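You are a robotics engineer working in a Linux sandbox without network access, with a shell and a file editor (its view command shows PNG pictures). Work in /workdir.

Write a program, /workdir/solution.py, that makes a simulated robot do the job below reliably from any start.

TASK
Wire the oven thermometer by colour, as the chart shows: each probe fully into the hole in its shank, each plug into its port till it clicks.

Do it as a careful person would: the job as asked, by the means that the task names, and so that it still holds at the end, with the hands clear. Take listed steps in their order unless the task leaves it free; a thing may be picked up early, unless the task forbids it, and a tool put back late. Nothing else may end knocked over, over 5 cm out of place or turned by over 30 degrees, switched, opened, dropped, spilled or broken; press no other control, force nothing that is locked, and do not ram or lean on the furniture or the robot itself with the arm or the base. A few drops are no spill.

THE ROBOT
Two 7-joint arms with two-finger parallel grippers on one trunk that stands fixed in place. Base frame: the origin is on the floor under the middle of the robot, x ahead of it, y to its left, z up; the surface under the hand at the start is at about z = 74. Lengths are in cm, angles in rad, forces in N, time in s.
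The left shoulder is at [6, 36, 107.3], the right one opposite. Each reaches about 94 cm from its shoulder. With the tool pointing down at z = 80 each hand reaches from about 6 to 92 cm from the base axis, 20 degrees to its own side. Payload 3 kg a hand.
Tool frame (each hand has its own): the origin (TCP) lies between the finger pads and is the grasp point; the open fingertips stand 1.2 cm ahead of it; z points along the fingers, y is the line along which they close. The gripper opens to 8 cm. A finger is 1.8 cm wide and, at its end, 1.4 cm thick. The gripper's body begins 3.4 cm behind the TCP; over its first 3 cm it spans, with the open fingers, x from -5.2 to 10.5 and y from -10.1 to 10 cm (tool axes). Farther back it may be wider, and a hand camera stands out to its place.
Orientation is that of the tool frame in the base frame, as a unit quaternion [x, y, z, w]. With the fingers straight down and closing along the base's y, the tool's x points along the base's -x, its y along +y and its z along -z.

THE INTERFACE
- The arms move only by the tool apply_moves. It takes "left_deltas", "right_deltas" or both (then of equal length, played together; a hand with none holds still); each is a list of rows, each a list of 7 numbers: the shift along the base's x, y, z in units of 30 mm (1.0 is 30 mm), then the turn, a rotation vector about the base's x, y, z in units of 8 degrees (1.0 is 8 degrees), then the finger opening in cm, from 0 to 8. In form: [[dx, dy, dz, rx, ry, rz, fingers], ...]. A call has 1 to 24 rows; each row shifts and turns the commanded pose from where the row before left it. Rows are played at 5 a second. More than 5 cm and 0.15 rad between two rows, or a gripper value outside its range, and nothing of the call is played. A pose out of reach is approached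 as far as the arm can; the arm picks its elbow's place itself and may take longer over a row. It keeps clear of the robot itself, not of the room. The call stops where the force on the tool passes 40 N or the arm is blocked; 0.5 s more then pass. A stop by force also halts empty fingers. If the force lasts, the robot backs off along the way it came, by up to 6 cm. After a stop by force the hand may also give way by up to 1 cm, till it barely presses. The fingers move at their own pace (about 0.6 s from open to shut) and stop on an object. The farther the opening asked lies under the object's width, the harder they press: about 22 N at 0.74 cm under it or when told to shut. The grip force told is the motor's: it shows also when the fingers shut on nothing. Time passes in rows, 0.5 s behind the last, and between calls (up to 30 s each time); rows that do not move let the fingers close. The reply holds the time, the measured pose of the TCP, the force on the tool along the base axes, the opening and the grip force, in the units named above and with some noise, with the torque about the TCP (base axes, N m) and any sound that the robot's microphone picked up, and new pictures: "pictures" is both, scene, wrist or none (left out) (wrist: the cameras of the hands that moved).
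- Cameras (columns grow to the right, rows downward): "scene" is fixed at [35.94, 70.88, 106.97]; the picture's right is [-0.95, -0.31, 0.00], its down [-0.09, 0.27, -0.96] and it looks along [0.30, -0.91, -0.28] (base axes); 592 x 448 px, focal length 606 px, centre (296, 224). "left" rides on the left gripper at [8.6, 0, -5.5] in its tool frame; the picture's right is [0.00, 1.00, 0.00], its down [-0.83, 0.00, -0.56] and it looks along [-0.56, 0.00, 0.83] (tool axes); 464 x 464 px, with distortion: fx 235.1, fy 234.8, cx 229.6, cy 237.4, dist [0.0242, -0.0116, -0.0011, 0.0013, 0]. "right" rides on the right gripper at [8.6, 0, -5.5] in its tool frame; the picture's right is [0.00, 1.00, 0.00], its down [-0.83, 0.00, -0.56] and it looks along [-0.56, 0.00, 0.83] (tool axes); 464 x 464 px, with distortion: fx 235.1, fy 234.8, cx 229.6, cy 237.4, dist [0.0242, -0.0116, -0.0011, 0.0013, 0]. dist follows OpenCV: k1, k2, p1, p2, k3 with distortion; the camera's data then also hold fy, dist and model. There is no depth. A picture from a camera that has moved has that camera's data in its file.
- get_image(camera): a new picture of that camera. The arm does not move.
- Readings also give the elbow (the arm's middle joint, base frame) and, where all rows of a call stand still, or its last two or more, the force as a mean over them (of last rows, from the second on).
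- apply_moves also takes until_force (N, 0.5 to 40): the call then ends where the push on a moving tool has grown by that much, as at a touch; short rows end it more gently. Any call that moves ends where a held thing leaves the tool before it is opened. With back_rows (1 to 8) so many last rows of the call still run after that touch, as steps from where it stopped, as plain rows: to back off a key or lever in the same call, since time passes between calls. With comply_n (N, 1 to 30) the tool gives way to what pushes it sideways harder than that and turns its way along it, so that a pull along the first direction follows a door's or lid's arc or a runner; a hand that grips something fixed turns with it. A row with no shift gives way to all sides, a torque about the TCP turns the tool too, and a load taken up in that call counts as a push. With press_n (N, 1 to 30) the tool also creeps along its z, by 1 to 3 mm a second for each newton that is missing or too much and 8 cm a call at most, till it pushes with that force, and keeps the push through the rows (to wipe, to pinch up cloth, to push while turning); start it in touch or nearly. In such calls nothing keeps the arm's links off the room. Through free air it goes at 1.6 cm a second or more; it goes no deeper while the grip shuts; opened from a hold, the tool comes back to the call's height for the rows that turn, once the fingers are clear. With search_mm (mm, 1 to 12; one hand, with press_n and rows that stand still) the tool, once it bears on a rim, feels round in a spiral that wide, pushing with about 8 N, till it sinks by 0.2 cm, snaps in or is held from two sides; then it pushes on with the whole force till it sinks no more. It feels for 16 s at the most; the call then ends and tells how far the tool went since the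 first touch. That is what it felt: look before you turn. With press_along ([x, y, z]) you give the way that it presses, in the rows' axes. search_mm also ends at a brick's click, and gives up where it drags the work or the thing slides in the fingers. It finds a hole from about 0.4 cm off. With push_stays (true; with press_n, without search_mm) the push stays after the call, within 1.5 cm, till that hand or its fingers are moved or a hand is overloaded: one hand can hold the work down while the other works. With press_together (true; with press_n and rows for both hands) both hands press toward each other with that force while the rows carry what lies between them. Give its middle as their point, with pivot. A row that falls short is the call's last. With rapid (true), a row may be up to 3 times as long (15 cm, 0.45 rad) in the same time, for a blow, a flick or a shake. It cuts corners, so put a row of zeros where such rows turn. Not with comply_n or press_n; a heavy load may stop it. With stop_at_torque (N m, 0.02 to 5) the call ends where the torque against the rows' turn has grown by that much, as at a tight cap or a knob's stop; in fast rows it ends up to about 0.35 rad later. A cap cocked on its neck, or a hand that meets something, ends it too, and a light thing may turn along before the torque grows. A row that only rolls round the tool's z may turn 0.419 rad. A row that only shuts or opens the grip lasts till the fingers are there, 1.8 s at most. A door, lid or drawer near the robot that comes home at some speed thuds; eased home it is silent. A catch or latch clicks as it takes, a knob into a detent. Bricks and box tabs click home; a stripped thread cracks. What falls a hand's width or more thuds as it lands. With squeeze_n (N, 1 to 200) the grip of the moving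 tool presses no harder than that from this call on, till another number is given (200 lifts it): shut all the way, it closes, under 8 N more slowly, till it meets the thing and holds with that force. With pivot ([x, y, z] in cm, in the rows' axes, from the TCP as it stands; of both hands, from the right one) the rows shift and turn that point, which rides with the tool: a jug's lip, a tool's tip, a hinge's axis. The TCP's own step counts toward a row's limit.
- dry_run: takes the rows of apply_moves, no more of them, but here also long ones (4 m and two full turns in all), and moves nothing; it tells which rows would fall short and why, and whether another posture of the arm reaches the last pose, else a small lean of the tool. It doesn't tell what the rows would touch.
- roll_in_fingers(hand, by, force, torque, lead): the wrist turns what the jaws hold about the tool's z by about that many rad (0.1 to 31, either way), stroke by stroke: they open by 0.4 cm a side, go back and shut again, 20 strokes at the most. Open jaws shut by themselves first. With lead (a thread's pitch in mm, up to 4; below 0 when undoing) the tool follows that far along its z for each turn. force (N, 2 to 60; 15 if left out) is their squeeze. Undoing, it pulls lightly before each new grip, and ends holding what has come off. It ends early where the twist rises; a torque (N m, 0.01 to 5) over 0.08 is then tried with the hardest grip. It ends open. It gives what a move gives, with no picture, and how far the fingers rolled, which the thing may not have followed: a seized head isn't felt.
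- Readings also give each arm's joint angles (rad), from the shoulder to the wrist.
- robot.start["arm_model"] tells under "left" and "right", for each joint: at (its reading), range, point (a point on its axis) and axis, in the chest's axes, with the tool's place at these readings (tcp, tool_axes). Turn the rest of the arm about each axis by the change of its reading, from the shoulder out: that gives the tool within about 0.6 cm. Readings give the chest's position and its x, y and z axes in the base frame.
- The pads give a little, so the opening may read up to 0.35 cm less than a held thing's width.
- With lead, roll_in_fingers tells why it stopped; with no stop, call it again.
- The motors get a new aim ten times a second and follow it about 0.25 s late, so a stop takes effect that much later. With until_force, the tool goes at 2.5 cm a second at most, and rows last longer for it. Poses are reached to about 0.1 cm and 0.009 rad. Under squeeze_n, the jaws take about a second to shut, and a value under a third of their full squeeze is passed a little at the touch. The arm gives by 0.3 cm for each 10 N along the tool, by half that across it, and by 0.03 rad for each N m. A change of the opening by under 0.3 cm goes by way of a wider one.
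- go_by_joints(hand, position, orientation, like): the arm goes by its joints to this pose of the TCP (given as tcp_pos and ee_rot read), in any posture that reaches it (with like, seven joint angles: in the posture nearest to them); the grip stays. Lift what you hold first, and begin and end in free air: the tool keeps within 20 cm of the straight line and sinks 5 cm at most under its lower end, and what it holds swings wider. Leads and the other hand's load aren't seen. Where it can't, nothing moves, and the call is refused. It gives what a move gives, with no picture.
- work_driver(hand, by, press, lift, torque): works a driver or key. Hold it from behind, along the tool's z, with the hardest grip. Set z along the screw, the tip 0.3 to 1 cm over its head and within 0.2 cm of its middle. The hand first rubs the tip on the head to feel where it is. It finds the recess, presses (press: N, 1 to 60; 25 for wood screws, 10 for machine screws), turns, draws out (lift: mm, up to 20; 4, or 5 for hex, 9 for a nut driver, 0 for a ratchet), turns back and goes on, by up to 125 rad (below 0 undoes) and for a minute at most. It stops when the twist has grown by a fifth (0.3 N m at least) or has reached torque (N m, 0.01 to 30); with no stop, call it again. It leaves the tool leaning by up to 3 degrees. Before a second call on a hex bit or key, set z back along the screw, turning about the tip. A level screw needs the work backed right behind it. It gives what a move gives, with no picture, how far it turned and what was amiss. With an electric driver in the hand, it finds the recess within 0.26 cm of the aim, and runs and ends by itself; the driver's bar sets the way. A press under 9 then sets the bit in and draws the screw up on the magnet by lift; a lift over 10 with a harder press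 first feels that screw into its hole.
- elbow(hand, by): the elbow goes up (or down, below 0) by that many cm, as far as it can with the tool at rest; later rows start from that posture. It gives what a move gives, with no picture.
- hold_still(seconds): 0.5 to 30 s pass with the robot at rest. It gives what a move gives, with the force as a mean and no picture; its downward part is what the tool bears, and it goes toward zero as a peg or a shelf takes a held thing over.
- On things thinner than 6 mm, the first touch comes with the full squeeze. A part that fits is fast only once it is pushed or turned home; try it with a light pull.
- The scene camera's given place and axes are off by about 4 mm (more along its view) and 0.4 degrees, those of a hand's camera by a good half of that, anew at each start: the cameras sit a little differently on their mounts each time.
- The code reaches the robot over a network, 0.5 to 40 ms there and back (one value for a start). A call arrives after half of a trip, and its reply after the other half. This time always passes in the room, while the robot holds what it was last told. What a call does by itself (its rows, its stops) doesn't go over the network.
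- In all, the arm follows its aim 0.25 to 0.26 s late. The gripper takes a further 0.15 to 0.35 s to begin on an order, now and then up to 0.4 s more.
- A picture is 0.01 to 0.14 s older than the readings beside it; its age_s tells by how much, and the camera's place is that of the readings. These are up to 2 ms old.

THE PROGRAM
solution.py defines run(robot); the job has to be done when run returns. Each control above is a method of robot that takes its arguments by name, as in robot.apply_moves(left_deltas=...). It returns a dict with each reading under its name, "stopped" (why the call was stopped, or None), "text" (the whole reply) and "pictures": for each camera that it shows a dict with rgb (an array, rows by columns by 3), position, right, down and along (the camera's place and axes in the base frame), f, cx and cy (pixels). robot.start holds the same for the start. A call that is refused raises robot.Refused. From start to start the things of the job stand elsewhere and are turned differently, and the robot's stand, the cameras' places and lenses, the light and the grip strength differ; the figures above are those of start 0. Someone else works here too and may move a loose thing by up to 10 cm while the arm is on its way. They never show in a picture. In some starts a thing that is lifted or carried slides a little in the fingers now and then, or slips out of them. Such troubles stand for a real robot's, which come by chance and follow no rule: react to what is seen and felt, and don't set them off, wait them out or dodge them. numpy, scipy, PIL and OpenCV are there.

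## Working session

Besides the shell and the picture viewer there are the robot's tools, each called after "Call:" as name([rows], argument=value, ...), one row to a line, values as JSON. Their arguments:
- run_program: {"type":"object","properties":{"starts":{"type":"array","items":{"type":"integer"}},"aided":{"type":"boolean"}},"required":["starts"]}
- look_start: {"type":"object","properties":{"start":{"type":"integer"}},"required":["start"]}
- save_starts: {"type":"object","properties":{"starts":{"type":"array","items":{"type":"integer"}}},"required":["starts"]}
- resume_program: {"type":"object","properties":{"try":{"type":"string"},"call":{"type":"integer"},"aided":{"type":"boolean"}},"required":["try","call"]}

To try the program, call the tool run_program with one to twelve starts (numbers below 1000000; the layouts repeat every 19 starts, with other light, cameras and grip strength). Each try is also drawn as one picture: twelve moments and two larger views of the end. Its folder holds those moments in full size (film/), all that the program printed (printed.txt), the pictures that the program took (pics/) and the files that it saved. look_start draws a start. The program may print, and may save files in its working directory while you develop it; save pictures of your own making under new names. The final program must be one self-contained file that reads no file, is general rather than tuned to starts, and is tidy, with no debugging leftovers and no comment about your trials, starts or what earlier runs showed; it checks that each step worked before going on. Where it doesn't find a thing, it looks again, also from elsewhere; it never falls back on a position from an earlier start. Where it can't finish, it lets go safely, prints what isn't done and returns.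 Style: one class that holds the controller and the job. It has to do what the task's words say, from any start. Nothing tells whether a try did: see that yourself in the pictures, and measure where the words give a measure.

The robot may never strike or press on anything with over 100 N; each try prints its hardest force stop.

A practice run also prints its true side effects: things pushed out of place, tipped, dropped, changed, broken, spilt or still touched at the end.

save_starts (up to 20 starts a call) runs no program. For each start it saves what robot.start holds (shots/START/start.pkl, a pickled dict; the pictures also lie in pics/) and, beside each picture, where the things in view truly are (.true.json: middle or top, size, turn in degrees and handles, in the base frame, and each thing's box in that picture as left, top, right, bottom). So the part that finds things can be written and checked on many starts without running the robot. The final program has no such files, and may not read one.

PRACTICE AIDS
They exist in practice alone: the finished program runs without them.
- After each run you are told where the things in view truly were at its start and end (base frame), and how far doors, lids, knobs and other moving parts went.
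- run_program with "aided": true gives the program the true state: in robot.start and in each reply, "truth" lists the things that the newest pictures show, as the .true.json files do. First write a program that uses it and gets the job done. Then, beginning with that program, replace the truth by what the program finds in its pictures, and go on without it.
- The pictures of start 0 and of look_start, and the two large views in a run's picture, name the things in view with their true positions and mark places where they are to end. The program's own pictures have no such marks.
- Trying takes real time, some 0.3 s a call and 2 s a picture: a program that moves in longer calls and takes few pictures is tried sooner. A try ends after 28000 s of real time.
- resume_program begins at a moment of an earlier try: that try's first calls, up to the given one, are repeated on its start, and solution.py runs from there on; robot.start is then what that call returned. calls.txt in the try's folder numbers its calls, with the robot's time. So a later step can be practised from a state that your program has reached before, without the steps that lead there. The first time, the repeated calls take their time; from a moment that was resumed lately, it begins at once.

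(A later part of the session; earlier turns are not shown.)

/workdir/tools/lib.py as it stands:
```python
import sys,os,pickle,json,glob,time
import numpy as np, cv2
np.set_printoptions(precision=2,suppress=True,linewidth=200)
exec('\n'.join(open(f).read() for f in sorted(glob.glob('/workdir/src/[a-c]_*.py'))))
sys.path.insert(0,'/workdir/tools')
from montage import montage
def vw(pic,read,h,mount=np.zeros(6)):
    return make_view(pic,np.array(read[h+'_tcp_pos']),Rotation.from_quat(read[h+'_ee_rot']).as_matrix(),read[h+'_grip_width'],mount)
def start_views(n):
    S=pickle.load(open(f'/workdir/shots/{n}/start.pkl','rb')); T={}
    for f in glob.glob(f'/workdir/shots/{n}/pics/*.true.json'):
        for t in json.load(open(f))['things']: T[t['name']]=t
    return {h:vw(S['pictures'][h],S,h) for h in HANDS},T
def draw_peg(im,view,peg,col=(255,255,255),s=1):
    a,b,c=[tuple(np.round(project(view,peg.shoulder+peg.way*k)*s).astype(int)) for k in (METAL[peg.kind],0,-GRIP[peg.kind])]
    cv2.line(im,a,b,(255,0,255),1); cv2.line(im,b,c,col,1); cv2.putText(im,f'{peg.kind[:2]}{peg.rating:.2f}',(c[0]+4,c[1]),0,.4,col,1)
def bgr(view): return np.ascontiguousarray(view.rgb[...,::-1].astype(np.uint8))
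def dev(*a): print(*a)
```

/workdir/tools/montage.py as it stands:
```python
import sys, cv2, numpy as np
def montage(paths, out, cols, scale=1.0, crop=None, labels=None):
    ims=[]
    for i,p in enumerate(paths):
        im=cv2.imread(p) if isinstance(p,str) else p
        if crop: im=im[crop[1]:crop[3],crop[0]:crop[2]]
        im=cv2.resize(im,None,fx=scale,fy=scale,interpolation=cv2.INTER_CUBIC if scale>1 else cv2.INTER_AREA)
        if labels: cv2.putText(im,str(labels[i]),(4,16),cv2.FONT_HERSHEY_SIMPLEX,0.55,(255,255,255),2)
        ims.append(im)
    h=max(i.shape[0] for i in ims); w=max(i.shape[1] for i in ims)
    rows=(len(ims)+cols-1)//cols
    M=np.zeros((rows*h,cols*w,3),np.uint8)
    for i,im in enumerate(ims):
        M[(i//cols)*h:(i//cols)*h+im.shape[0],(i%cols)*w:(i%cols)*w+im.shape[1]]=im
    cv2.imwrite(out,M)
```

```bash
cd /workdir; head -50 runs/006_start8/dev.txt | cut -c1-330; tail -1 runs/006_start8/dev.txt
```

```text
[15 32s] posture left (-1.50 1.23 1.85 2.34 -1.14 1.52 0.88)
[19 43s] short right ([58.44  9.02 89.68] 70 -34) ([58.92  7.94 91.45] 57.58 -30.15) (0.64 1.09 0.23 0.73 -0.32 1.85 -0.21)
[29 61s] fit [8 8 8 5 8 8 8 8 7 6 6 8] [0.08 0.18 0.28] [-0.04  0.05  0.28  0.04 -0.29  0.1   0.07 -0.14 -0.24  0.   -0.1   0.02]
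[29 61s] calibrated table 74.00 [54.09  2.7  77.2 ] [64.51 10.67 79.94 64.66  3.87 79.93 64.8  -2.94 79.93 64.95 -9.76 79.92]
[37 77s] found yellow probe 0.91 0.85 [48.43 18.67 75.08] [-0.99 -0.14  0.09] err[ 0.02 -0.04  0.41] tilt90 yaw98.0 crowding 0.00 flat False handy False
[38 77s] relocate (yellow probe) crowding [0.  0.  0.  0.  0.  0.  0.  0.  0.  0.  0.  0.1 0.1 0.1 0.1 0.1 0.1 0.1 0.1 0.1 0.1 0.1] plan (-2.10 ([50.5  18.96 75.72] 8.09 0) ([51.19 27.67 75.46] 0.00 0)) 98 6
[43 86s] pinched 1.13 0.84 [-0.07  0.01  0.  ]
[56 108s] found yellow probe 0.92 0.89 [49.06 27.67 75.2 ] [-0.99 -0.    0.13] err[ 0.05 -0.03  0.51] tilt90 yaw89.0 crowding 0.00 flat False handy True
[57 108s] relocate (yellow probe) crowding [0.  0.  0.  0.  0.  0.  0.  0.  0.  0.  0.  0.  0.  0.1 0.1 0.1 0.1 0.1 0.1 0.1 0.1 0. ] plan (-2.10 ([51.14 27.68 75.76] 0.23 0) ([36.19  3.67 75.46] 0.00 0)) 70 6
[62 118s] pinched 1.13 0.89 [-0.14  0.01 -0.  ]
[67 128s] stopped left ([36.19  3.67 75.54] 0.00 0) [36.2   3.62 75.77] stopped in row 6 (left hand): the force on the tool changed by as much as was asked; the commanded pose now li
[77 147s] found yellow probe 0.88 0.80 [34.13  3.55 75.13] [-0.97 -0.2   0.11] err[ 0.01 -0.02  0.45] tilt90 yaw101.0 crowding 0.00 flat False handy True
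[78 147s] relocate (yellow probe) crowding [0.  0.  0.  0.  0.  0.  0.  0.  0.  0.  0.  0.1 0.1 0.1 0.1 0.1 0.1 0.1 0.1 0.1 0.1 0.1] plan (-2.10 ([36.18  3.96 75.74] 11.40 0) ([33.19 -0.83 75.46] 0.00 0)) 68 6
[83 157s] pinched 1.16 0.79 [-0.06 -0.01  0.  ]
[88 165s] stopped left ([33.19 -0.83 75.54] 0.00 0) [33.2  -0.89 75.66] stopped in row 7 (left hand): the force on the tool changed by as much as was asked; the commanded pose now li
[98 184s] found yellow probe 0.93 0.83 [31.04 -0.87 75.05] [-1.   -0.   -0.05] err[-0.06  0.03  0.49] tilt90 yaw90.0 crowding 0.00 flat False handy True
[99 184s] relocate (yellow probe) crowding [0.  0.  0.  0.  0.  0.  0.  0.  0.  0.  0.  0.1 0.1 0.1 0.2 0.2 0.1 0.1 0.1 0.1 0.1 0.1] plan (-2.10 ([33.14 -0.87 76.  ] 0.03 0) ([30.19 -5.33 75.46] 0.00 0)) 92 6
[104 193s] pinched 1.11 0.70 [-0.08  0.02  0.  ]
[109 201s] stopped left ([30.19 -5.33 75.54] 0.00 0) [30.23 -5.34 76.02] stopped in row 5 (left hand): the force on the tool changed by as much as was asked; the commanded pose now li
[121 229s] found yellow probe 0.97 0.86 [28.07 -5.36 74.99] [-1.   -0.01  0.07] err[-0.03  0.05  0.35] tilt90 yaw90.0 crowding 0.00 flat False handy True
[122 229s] relocate (yellow probe) crowding [0.  0.  0.  0.  0.  0.  0.  0.  0.  0.  0.  0.1 0.1 0.2 0.2 0.2 0.2 0.2 0.2 0.2 0.1 0.1] plan (-2.10 ([30.17 -5.33 75.76] 0.72 -20) ([30.07 -0.05 75.53] -20.00 -20)) 20 6
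[128 241s] pinched 1.17 0.87 [-0.    0.02  0.  ]
[133 249s] stopped right ([30.07 -0.05 75.61] -20.00 -20) [30.06 -0.05 75.69] stopped in row 7 (right hand): the force on the tool changed by as much as was asked; the commanded pose now l
[144 271s] found yellow probe 0.95 0.81 [28.11  0.67 75.06] [-0.94  0.32  0.12] err[-0.03 -0.05  0.38] tilt90 yaw70.0 crowding 0.00 flat False handy True
[145 271s] relocate (yellow probe) crowding [0.  0.  0.  0.  0.  0.  0.  0.  0.  0.  0.  0.1 0.1 0.1 0.1 0.1 0.1 0.1 0.1 0.1 0.1 0.1] plan (-2.10 ([30.09  0.   75.65] -18.70 0) ([30.19 -5.33 75.46] -0.00 0)) 29 6
[150 280s] pinched 1.12 0.81 [-0.07 -0.    0.  ]
[155 288s] stopped left ([30.19 -5.33 75.54] -0.00 0) [30.16 -5.39 75.69] stopped in row 6 (left hand): the force on the tool changed by as much as was asked; the commanded pose now li
[167 316s] found yellow probe 0.97 0.86 [28.08 -5.41 75.15] [-0.99 -0.01  0.14] err[-0.03  0.    0.45] tilt90 yaw90.0 crowding 0.00 flat False handy True
[168 316s] relocate (yellow probe) crowding [0.  0.  0.  0.  0.  0.  0.  0.  0.  0.  0.  0.1 0.1 0.2 0.2 0.2 0.1 0.1 0.1 0.1 0.1 0.1] plan (-2.10 ([30.16 -5.38 75.75] 0.74 -20) ([30.07 -0.05 75.53] -20.00 -20)) 18 6
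[174 328s] pinched 1.15 0.91 [-0.05  0.02  0.  ]
[179 335s] stopped right ([30.07 -0.05 75.61] -20.00 -20) [30.07 -0.15 75.74] stopped in row 7 (right hand): the force on the tool changed by as much as was asked; the commanded pose now l
[192 362s] found yellow probe 0.96 0.80 [28.1   0.54 75.05] [-0.94  0.32  0.1 ] err[-0.04  0.02  0.38] tilt90 yaw70.0 crowding 0.00 flat False handy True
[193 362s] relocate (yellow probe) crowding [0.  0.  0.  0.  0.  0.  0.  0.  0.  0.  0.  0.1 0.1 0.1 0.1 0.1 0.1 0.1 0.1 0.1 0.1 0.1] plan (-2.10 ([30.08 -0.13 75.67] -18.61 0) ([30.2  -5.3  75.46] -0.00 0)) 30 6
[198 371s] pinched 1.10 0.81 [-0.07  0.01  0.  ]
[203 379s] stopped left ([30.2  -5.3  75.54] -0.00 0) [30.24 -5.35 75.72] stopped in row 7 (left hand): the force on the tool changed by as much as was asked; the commanded pose now li
[215 406s] found yellow probe 0.97 0.89 [28.05 -5.36 75.29] [-0.99  0.    0.15] err[-0.06  0.04  0.59] tilt90 yaw91.0 crowding 0.00 flat False handy True
[216 406s] relocate (yellow probe) crowding [0.  0.  0.  0.  0.  0.  0.  0.  0.  0.  0.  0.1 0.2 0.2 0.2 0.2 0.2 0.2 0.2 0.2 0.1 0.1] plan (-2.10 ([30.13 -5.36 75.9 ] -0.12 -20) ([30.07 -0.02 75.53] -20.00 -20)) 18 6
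[222 418s] pinched 1.11 0.91 [-0.03  0.02  0.  ]
[227 426s] stopped right ([30.07 -0.02 75.61] -20.00 -20) [30.15 -0.08 75.91] stopped in row 6 (right hand): the force on the tool changed by as much as was asked; the commanded pose now l
[238 447s] found yellow probe 0.96 0.83 [28.16  0.55 75.13] [-0.94  0.31  0.11] err[ 0.02 -0.06  0.46] tilt90 yaw71.0 crowding 0.00 flat False handy True
[239 447s] relocate (yellow probe) crowding [0.  0.  0.  0.  0.  0.  0.  0.  0.  0.  0.  0.1 0.1 0.1 0.1 0.1 0.1 0.1 0.1 0.1 0.1 0.1] plan (-2.10 ([30.14 -0.09 75.74] -18.12 0) ([30.2  -5.3  75.46] -0.00 0)) 30 6
[244 457s] pinched 1.12 0.81 [-0.11  0.03  0.  ]
[249 465s] stopped left ([30.2  -5.3  75.54] -0.00 0) [30.15 -5.25 75.79] stopped in row 7 (left hand): the force on the tool changed by as much as was asked; the commanded pose now li
[261 492s] found yellow probe 0.97 0.84 [28.13 -5.28 74.98] [-1.   -0.07  0.07] err[ 0.03 -0.03  0.33] tilt90 yaw94.0 crowding 0.00 flat False handy True
[262 492s] relocate (yellow probe) crowding [0.  0.  0.  0.  0.  0.  0.  0.  0.  0.  0.  0.1 0.1 0.2 0.2 0.2 0.2 0.2 0.2 0.2 0.1 0.1] plan (-2.10 ([30.22 -5.13 75.68] 4.18 0) ([30.2  -0.8  75.46] -0.00 0)) 132 6
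[268 505s] pinched 1.14 0.84 [-0.15  0.02  0.  ]
[273 513s] stopped left ([30.2  -0.8  75.54] -0.00 0) [30.18 -0.9  75.59] stopped in row 6 (left hand): the force on the tool changed by as much as was asked; the commanded pose now li
[283 533s] found yellow probe 0.96 0.81 [28.11 -0.87 74.65] [-1.   -0.01 -0.05] err[0.01 0.03 0.09] tilt90 yaw90.0 crowding 0.00 flat True handy True
[286 537s] over 0.99 [28.09 -0.86 74.62] err[-0.01  0.04  0.02] tilt90 yaw90.0
[290 543s] took 1.11 0.97 [1.49 0.02 2.76] [ 0.7  -0.    0.71] err[-0.05  0.02  0.02] tilt90 yaw90.0
[1866 3361s] end cpu 187.66
```

View /workdir/runs/006_start8/film.png

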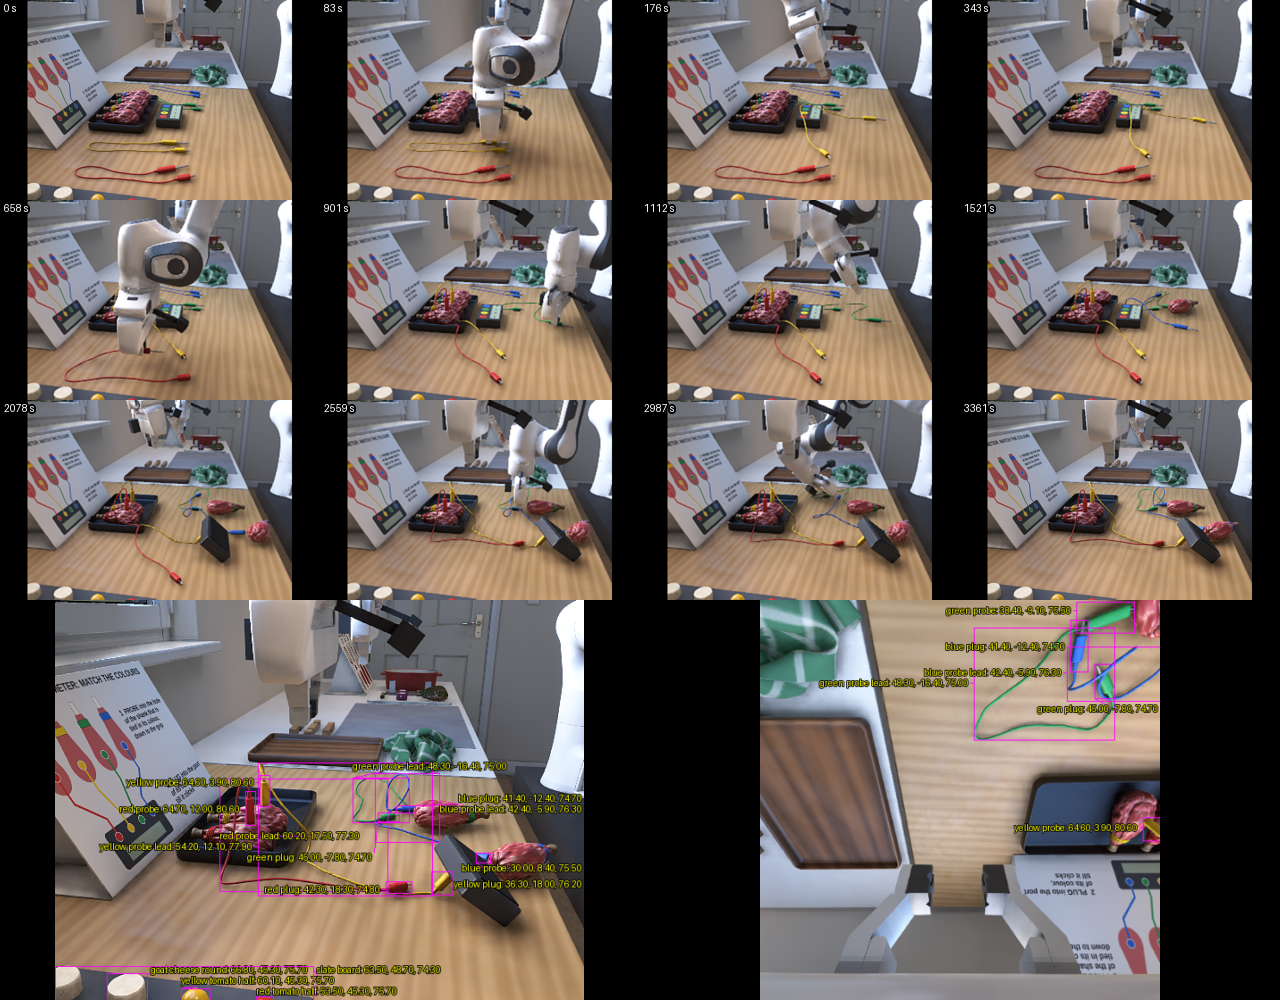

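```bash
cd /workdir && grep -vE "relocate|pinched|found|stopped" runs/006_start8/dev.txt | cut -c1-250 | sed -n 5,75p; grep -c . runs/006_start8/calls.txt; ls -la --time-style=full-iso runs/006_start8/pics | awk '{print $7,$9}' | sort | sed -n '5p;40p;80p;160p;320p'
```

```text
[286 537s] over 0.99 [28.09 -0.86 74.62] err[-0.01  0.04  0.02] tilt90 yaw90.0
[290 543s] took 1.11 0.97 [1.49 0.02 2.76] [ 0.7  -0.    0.71] err[-0.05  0.02  0.02] tilt90 yaw90.0
[295 551s] held 0.56 0.01 err[ 0.09  0.01 -0.04] tilt1 yaw45.0 1.11
[295 551s] socket 0.68 [0.03 0.01 0.  ] yaw -47
[298 556s] met [ 0.09  0.02 -0.18]
[299 562s] pressed True [-0.02  0.08 -0.06] (0.20 -0.40 1.40) (the left tool went since the first touch: [-0.04, 0.06, -1.44] heard: snap)
[427 774s] over 0.98 [53.58 24.7  74.62] err[-0.06  0.04  0.02] tilt90 yaw110.0
[431 780s] took 1.15 0.99 [1.41 0.02 2.84] [0.71 0.   0.71] err[-0.09  0.01  0.02] tilt90 yaw110.0
[436 790s] held 0.72 -0.02 err[ 0.04  0.02 -0.01] tilt0 yaw39.0 1.15
[436 790s] socket 0.58 [-0.05 -0.    0.  ] yaw -47
[439 794s] met [ 0.02  0.01 -0.23]
[440 800s] pressed True [-0.07  0.03 -0.1 ] (0.70 0.40 1.60) (the left tool went since the first touch: [-0.07, 0.02, -1.54] heard: snap)
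[665 1194s] over 0.96 [28.05  9.24 74.62] err[-0.05  0.04  0.02] tilt90 yaw89.0
[669 1200s] took 1.14 0.76 [1.46 0.03 2.83] [0.71 0.   0.71] err[-0.05  0.05  0.02] tilt90 yaw89.0
[674 1208s] held 0.49 -0.04 err[ 0.04 -0.01 -0.05] tilt1 yaw137.0 1.14
[674 1208s] socket 0.89 [-0.06  0.01  0.  ] yaw 47
[677 1215s] met [ 0.02 -0.01 -2.1 ]
[678 1217s] pressed False [ 0.02 -0.02  0.48] (-2.00 0.10 5.20) ()
[782 1404s] over 0.84 [29.8   2.3  74.62] err[-0.01  0.05 -0.98] tilt106 yaw97.0
[786 1410s] took 1.26 0.72 [ 1.41 -0.02  2.79] [ 0.7  -0.01  0.71] err[-0.03  0.04 -0.98] tilt106 yaw97.0
[791 1418s] held 0.41 -0.15 err[0.68 0.72 0.21] tilt16 yaw106.0 1.27
[791 1418s] socket 0.30 [-0.61 -0.79  0.  ] yaw 47
[794 1426s] met [-0.03 -0.04 -2.68]
[795 1428s] pressed False [ 0.01 -0.04  0.9 ] (-1.80 -1.60 10.50) ()
[796 1429s] short right ([64.17 -3.69 88.8 ] 46.99 45.04) ([64.13 -3.66 88.19] 46.95 44.67) (-0.13 0.67 0.62 2.19 -0.07 -0.31 -0.50)
[940 1684s] over 0.85 [28.15  8.09 74.62] err[0.02 0.08 0.02] tilt90 yaw77.0
[944 1690s] took 1.17 0.66 [ 1.44 -0.03  2.82] [ 0.7  -0.02  0.71] err[ 0.01 -0.02  0.02] tilt90 yaw85.0
[949 1699s] held 0.21 -0.11 err[-0.06 -0.01  0.16] tilt1 yaw47.0 1.17
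[949 1699s] socket 0.87 [-0.02  0.05  0.  ] yaw 47
[952 1705s] met [-0.06  0.05 -1.5 ]
[953 1706s] pressed False [-0.05  0.05  1.13] (-3.40 -0.80 6.10) ()
[1137 2036s] over 0.99 [45.99 25.37 74.62] err[ 0.04 -0.02  0.02] tilt90 yaw-145.0
[1141 2042s] took 1.16 1.00 [0.7  0.06 2.01] [0.71 0.01 0.71] err[ 0.02  0.03 -0.08] tilt90 yaw-146.0
[1146 2050s] held 0.53 -0.01 err[-0.04 -0.05 -0.  ] tilt1 yaw-71.0 1.16
[1146 2050s] socket 1.00 [-0.01  0.04  0.  ] yaw -65
[1149 2055s] met [ 0.01 -0.03 -0.49]
[1150 2056s] pressed False [0.02 0.01 0.23] (-2.40 0.30 8.30) ()
[1167 2089s] mistaken yellow plug [40.42 17.49 74.62] 0.77
[1173 2100s] mistaken yellow plug [60.04 47.34 74.62] 0.52
[1187 2129s] mistaken yellow plug [53.71 51.21 74.62] 0.46
[1213 2180s] mistaken yellow plug [40.43 17.49 74.62] 0.75
[1219 2192s] mistaken yellow plug [61.46 45.03 74.62] 0.57
[1233 2221s] mistaken yellow plug [53.76 51.2  74.62] 0.45
[1262 2278s] over 0.99 [46.   35.2  74.62] err[-0.04 -0.    0.02] tilt90 yaw-137.0
[1266 2283s] took 1.15 0.99 [0.69 0.01 2.  ] [ 0.71 -0.01  0.7 ] err[-0.01 -0.   -0.08] tilt90 yaw-137.0
[1271 2291s] held 0.76 -0.00 err[ 0.06 -0.01 -0.03] tilt1 yaw-153.0 1.15
[1271 2291s] socket 0.00 [0. 0. 0.] yaw -65
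[1274 2297s] met [-0.04 -0.05 -1.3 ]
[1275 2299s] pressed False [ 0.01 -0.11 -1.79] (1.00 -3.30 9.90) ()
[1307 2357s] over 0.88 [41.13 12.48 74.62] err[-0.02 -0.03  0.02] tilt90 yaw143.0
[1318 2376s] over 0.89 [41.13 12.48 74.62] err[-0.01 -0.04  0.02] tilt90 yaw143.0
[1329 2396s] over 0.91 [41.11 12.48 74.62] err[-0.02 -0.04  0.02] tilt90 yaw143.0
[1340 2416s] over 0.89 [41.12 12.48 74.62] err[-0.02 -0.04  0.02] tilt90 yaw143.0
[1352 2438s] over 0.87 [41.1  12.48 74.62] err[-0.04 -0.04  0.02] tilt90 yaw143.0
[1364 2460s] over 0.89 [41.1  12.45 74.62] err[-0.04 -0.07  0.02] tilt90 yaw143.0
[1382 2493s] over 0.88 [41.13 12.5  74.62] err[-0.01 -0.02  0.02] tilt90 yaw143.0
[1386 2498s] took 1.14 0.93 [0.69 0.01 2.12] [ 0.71 -0.    0.7 ] err[-0.1  -0.03  0.02] tilt90 yaw143.0
[1391 2509s] held 0.76 -0.00 err[ 0.01 -0.03 -0.  ] tilt1 yaw29.0 1.14
[1391 2509s] socket 0.00 [0. 0. 0.] yaw -65
[1394 2514s] met [-0.03  0.   -1.35]
[1395 2516s] pressed False [ 0.05 -0.09 -1.85] (-1.90 -0.40 11.30) ()
[1454 2626s] over 0.94 [ 47.82 -20.91  74.62] err[-0.01 -0.03  0.02] tilt90 yaw128.0
[1458 2632s] took 1.13 0.85 [0.55 0.06 2.07] [0.71 0.01 0.71] err[-0.1   0.01  0.02] tilt90 yaw128.0
[1463 2640s] held 0.50 -0.06 err[ 0.01 -0.03  0.03] tilt1 yaw155.0 1.13
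[1463 2640s] socket 0.00 [0. 0. 0.] yaw 65
[1466 2645s] met [-0.01  0.06 -1.31]
[1467 2647s] pressed False [ 0.01  0.01 -1.88] (-2.70 -1.10 15.80) ()
[1468 2648s] short right ([53.71  0.16 82.18] 64.97 44.51) ([53.71  0.12 81.52] 65.50 44.79) (0.65 0.52 0.00 2.11 2.10 0.40 -2.50)
[1508 2723s] over 0.95 [34.12  3.14 74.62] err[-0.03  0.    0.02] tilt90 yaw72.0
[1521 2747s] over 0.96 [34.14  3.15 74.62] err[-0.02  0.01  0.02] tilt90 yaw72.0
[1534 2770s] over 0.96 [34.1   3.13 74.62] err[-0.04  0.02  0.02] tilt90 yaw73.0
1866
00:00:00.000000000 000_right.png
00:00:00.000000000 051_left.json
00:00:00.000000000 1032_right.json
00:00:00.000000000 115_left.json
00:00:00.000000000 1358_left.json
```

```bash
cd /workdir && cat >> tools/lib.py <<'EOF'
def load(run):
    d=glob.glob(f'/workdir/runs/{run:03d}_*')[0]; return d,pickle.load(open(d+'/log.pkl','rb'))
def ev(e): return vw(e['pic'],e['read'],e['cam'],e['mount'])
def at(L,call): return min(L,key=lambda e:abs(e['call']-call))
def show(run,calls,cols=4,scale=1.0,crop=None):
    d,L=load(run); E=[at(L,c) for c in calls]
    montage([e['pic']['rgb'][...,::-1].copy() for e in E],'/workdir/view/a.png',cols,scale,crop,labels=[f"{e['call']} {e['tag']}" for e in E])
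EOF
python3 - <<'EOF'
exec(open('/workdir/tools/lib.py').read())
d,L=load(6); M=sorted(glob.glob(d+'/map_*.jpg'),key=lambda f:int(f.split('_')[-1][:-4]))
print([m[-8:] for m in M[:3]], [m[-8:] for m in M if 440<int(m.split('_')[-1][:-4])<480])
ims=[cv2.imread(M[0]),cv2.imread([m for m in M if 440<int(m.split('_')[-1][:-4])<480][0])]
E=[at(L,c) for c in (295,436,674,1146,302,31)]
montage(ims+[e['pic']['rgb'][...,::-1].copy() for e in E],'view/a.png',4,labels=['map','map']+[f"{e['call']} {e['tag']}" for e in E])
EOF
```

```text
['_033.jpg', '_052.jpg', '_071.jpg'] ['_448.jpg', '_467.jpg']
```

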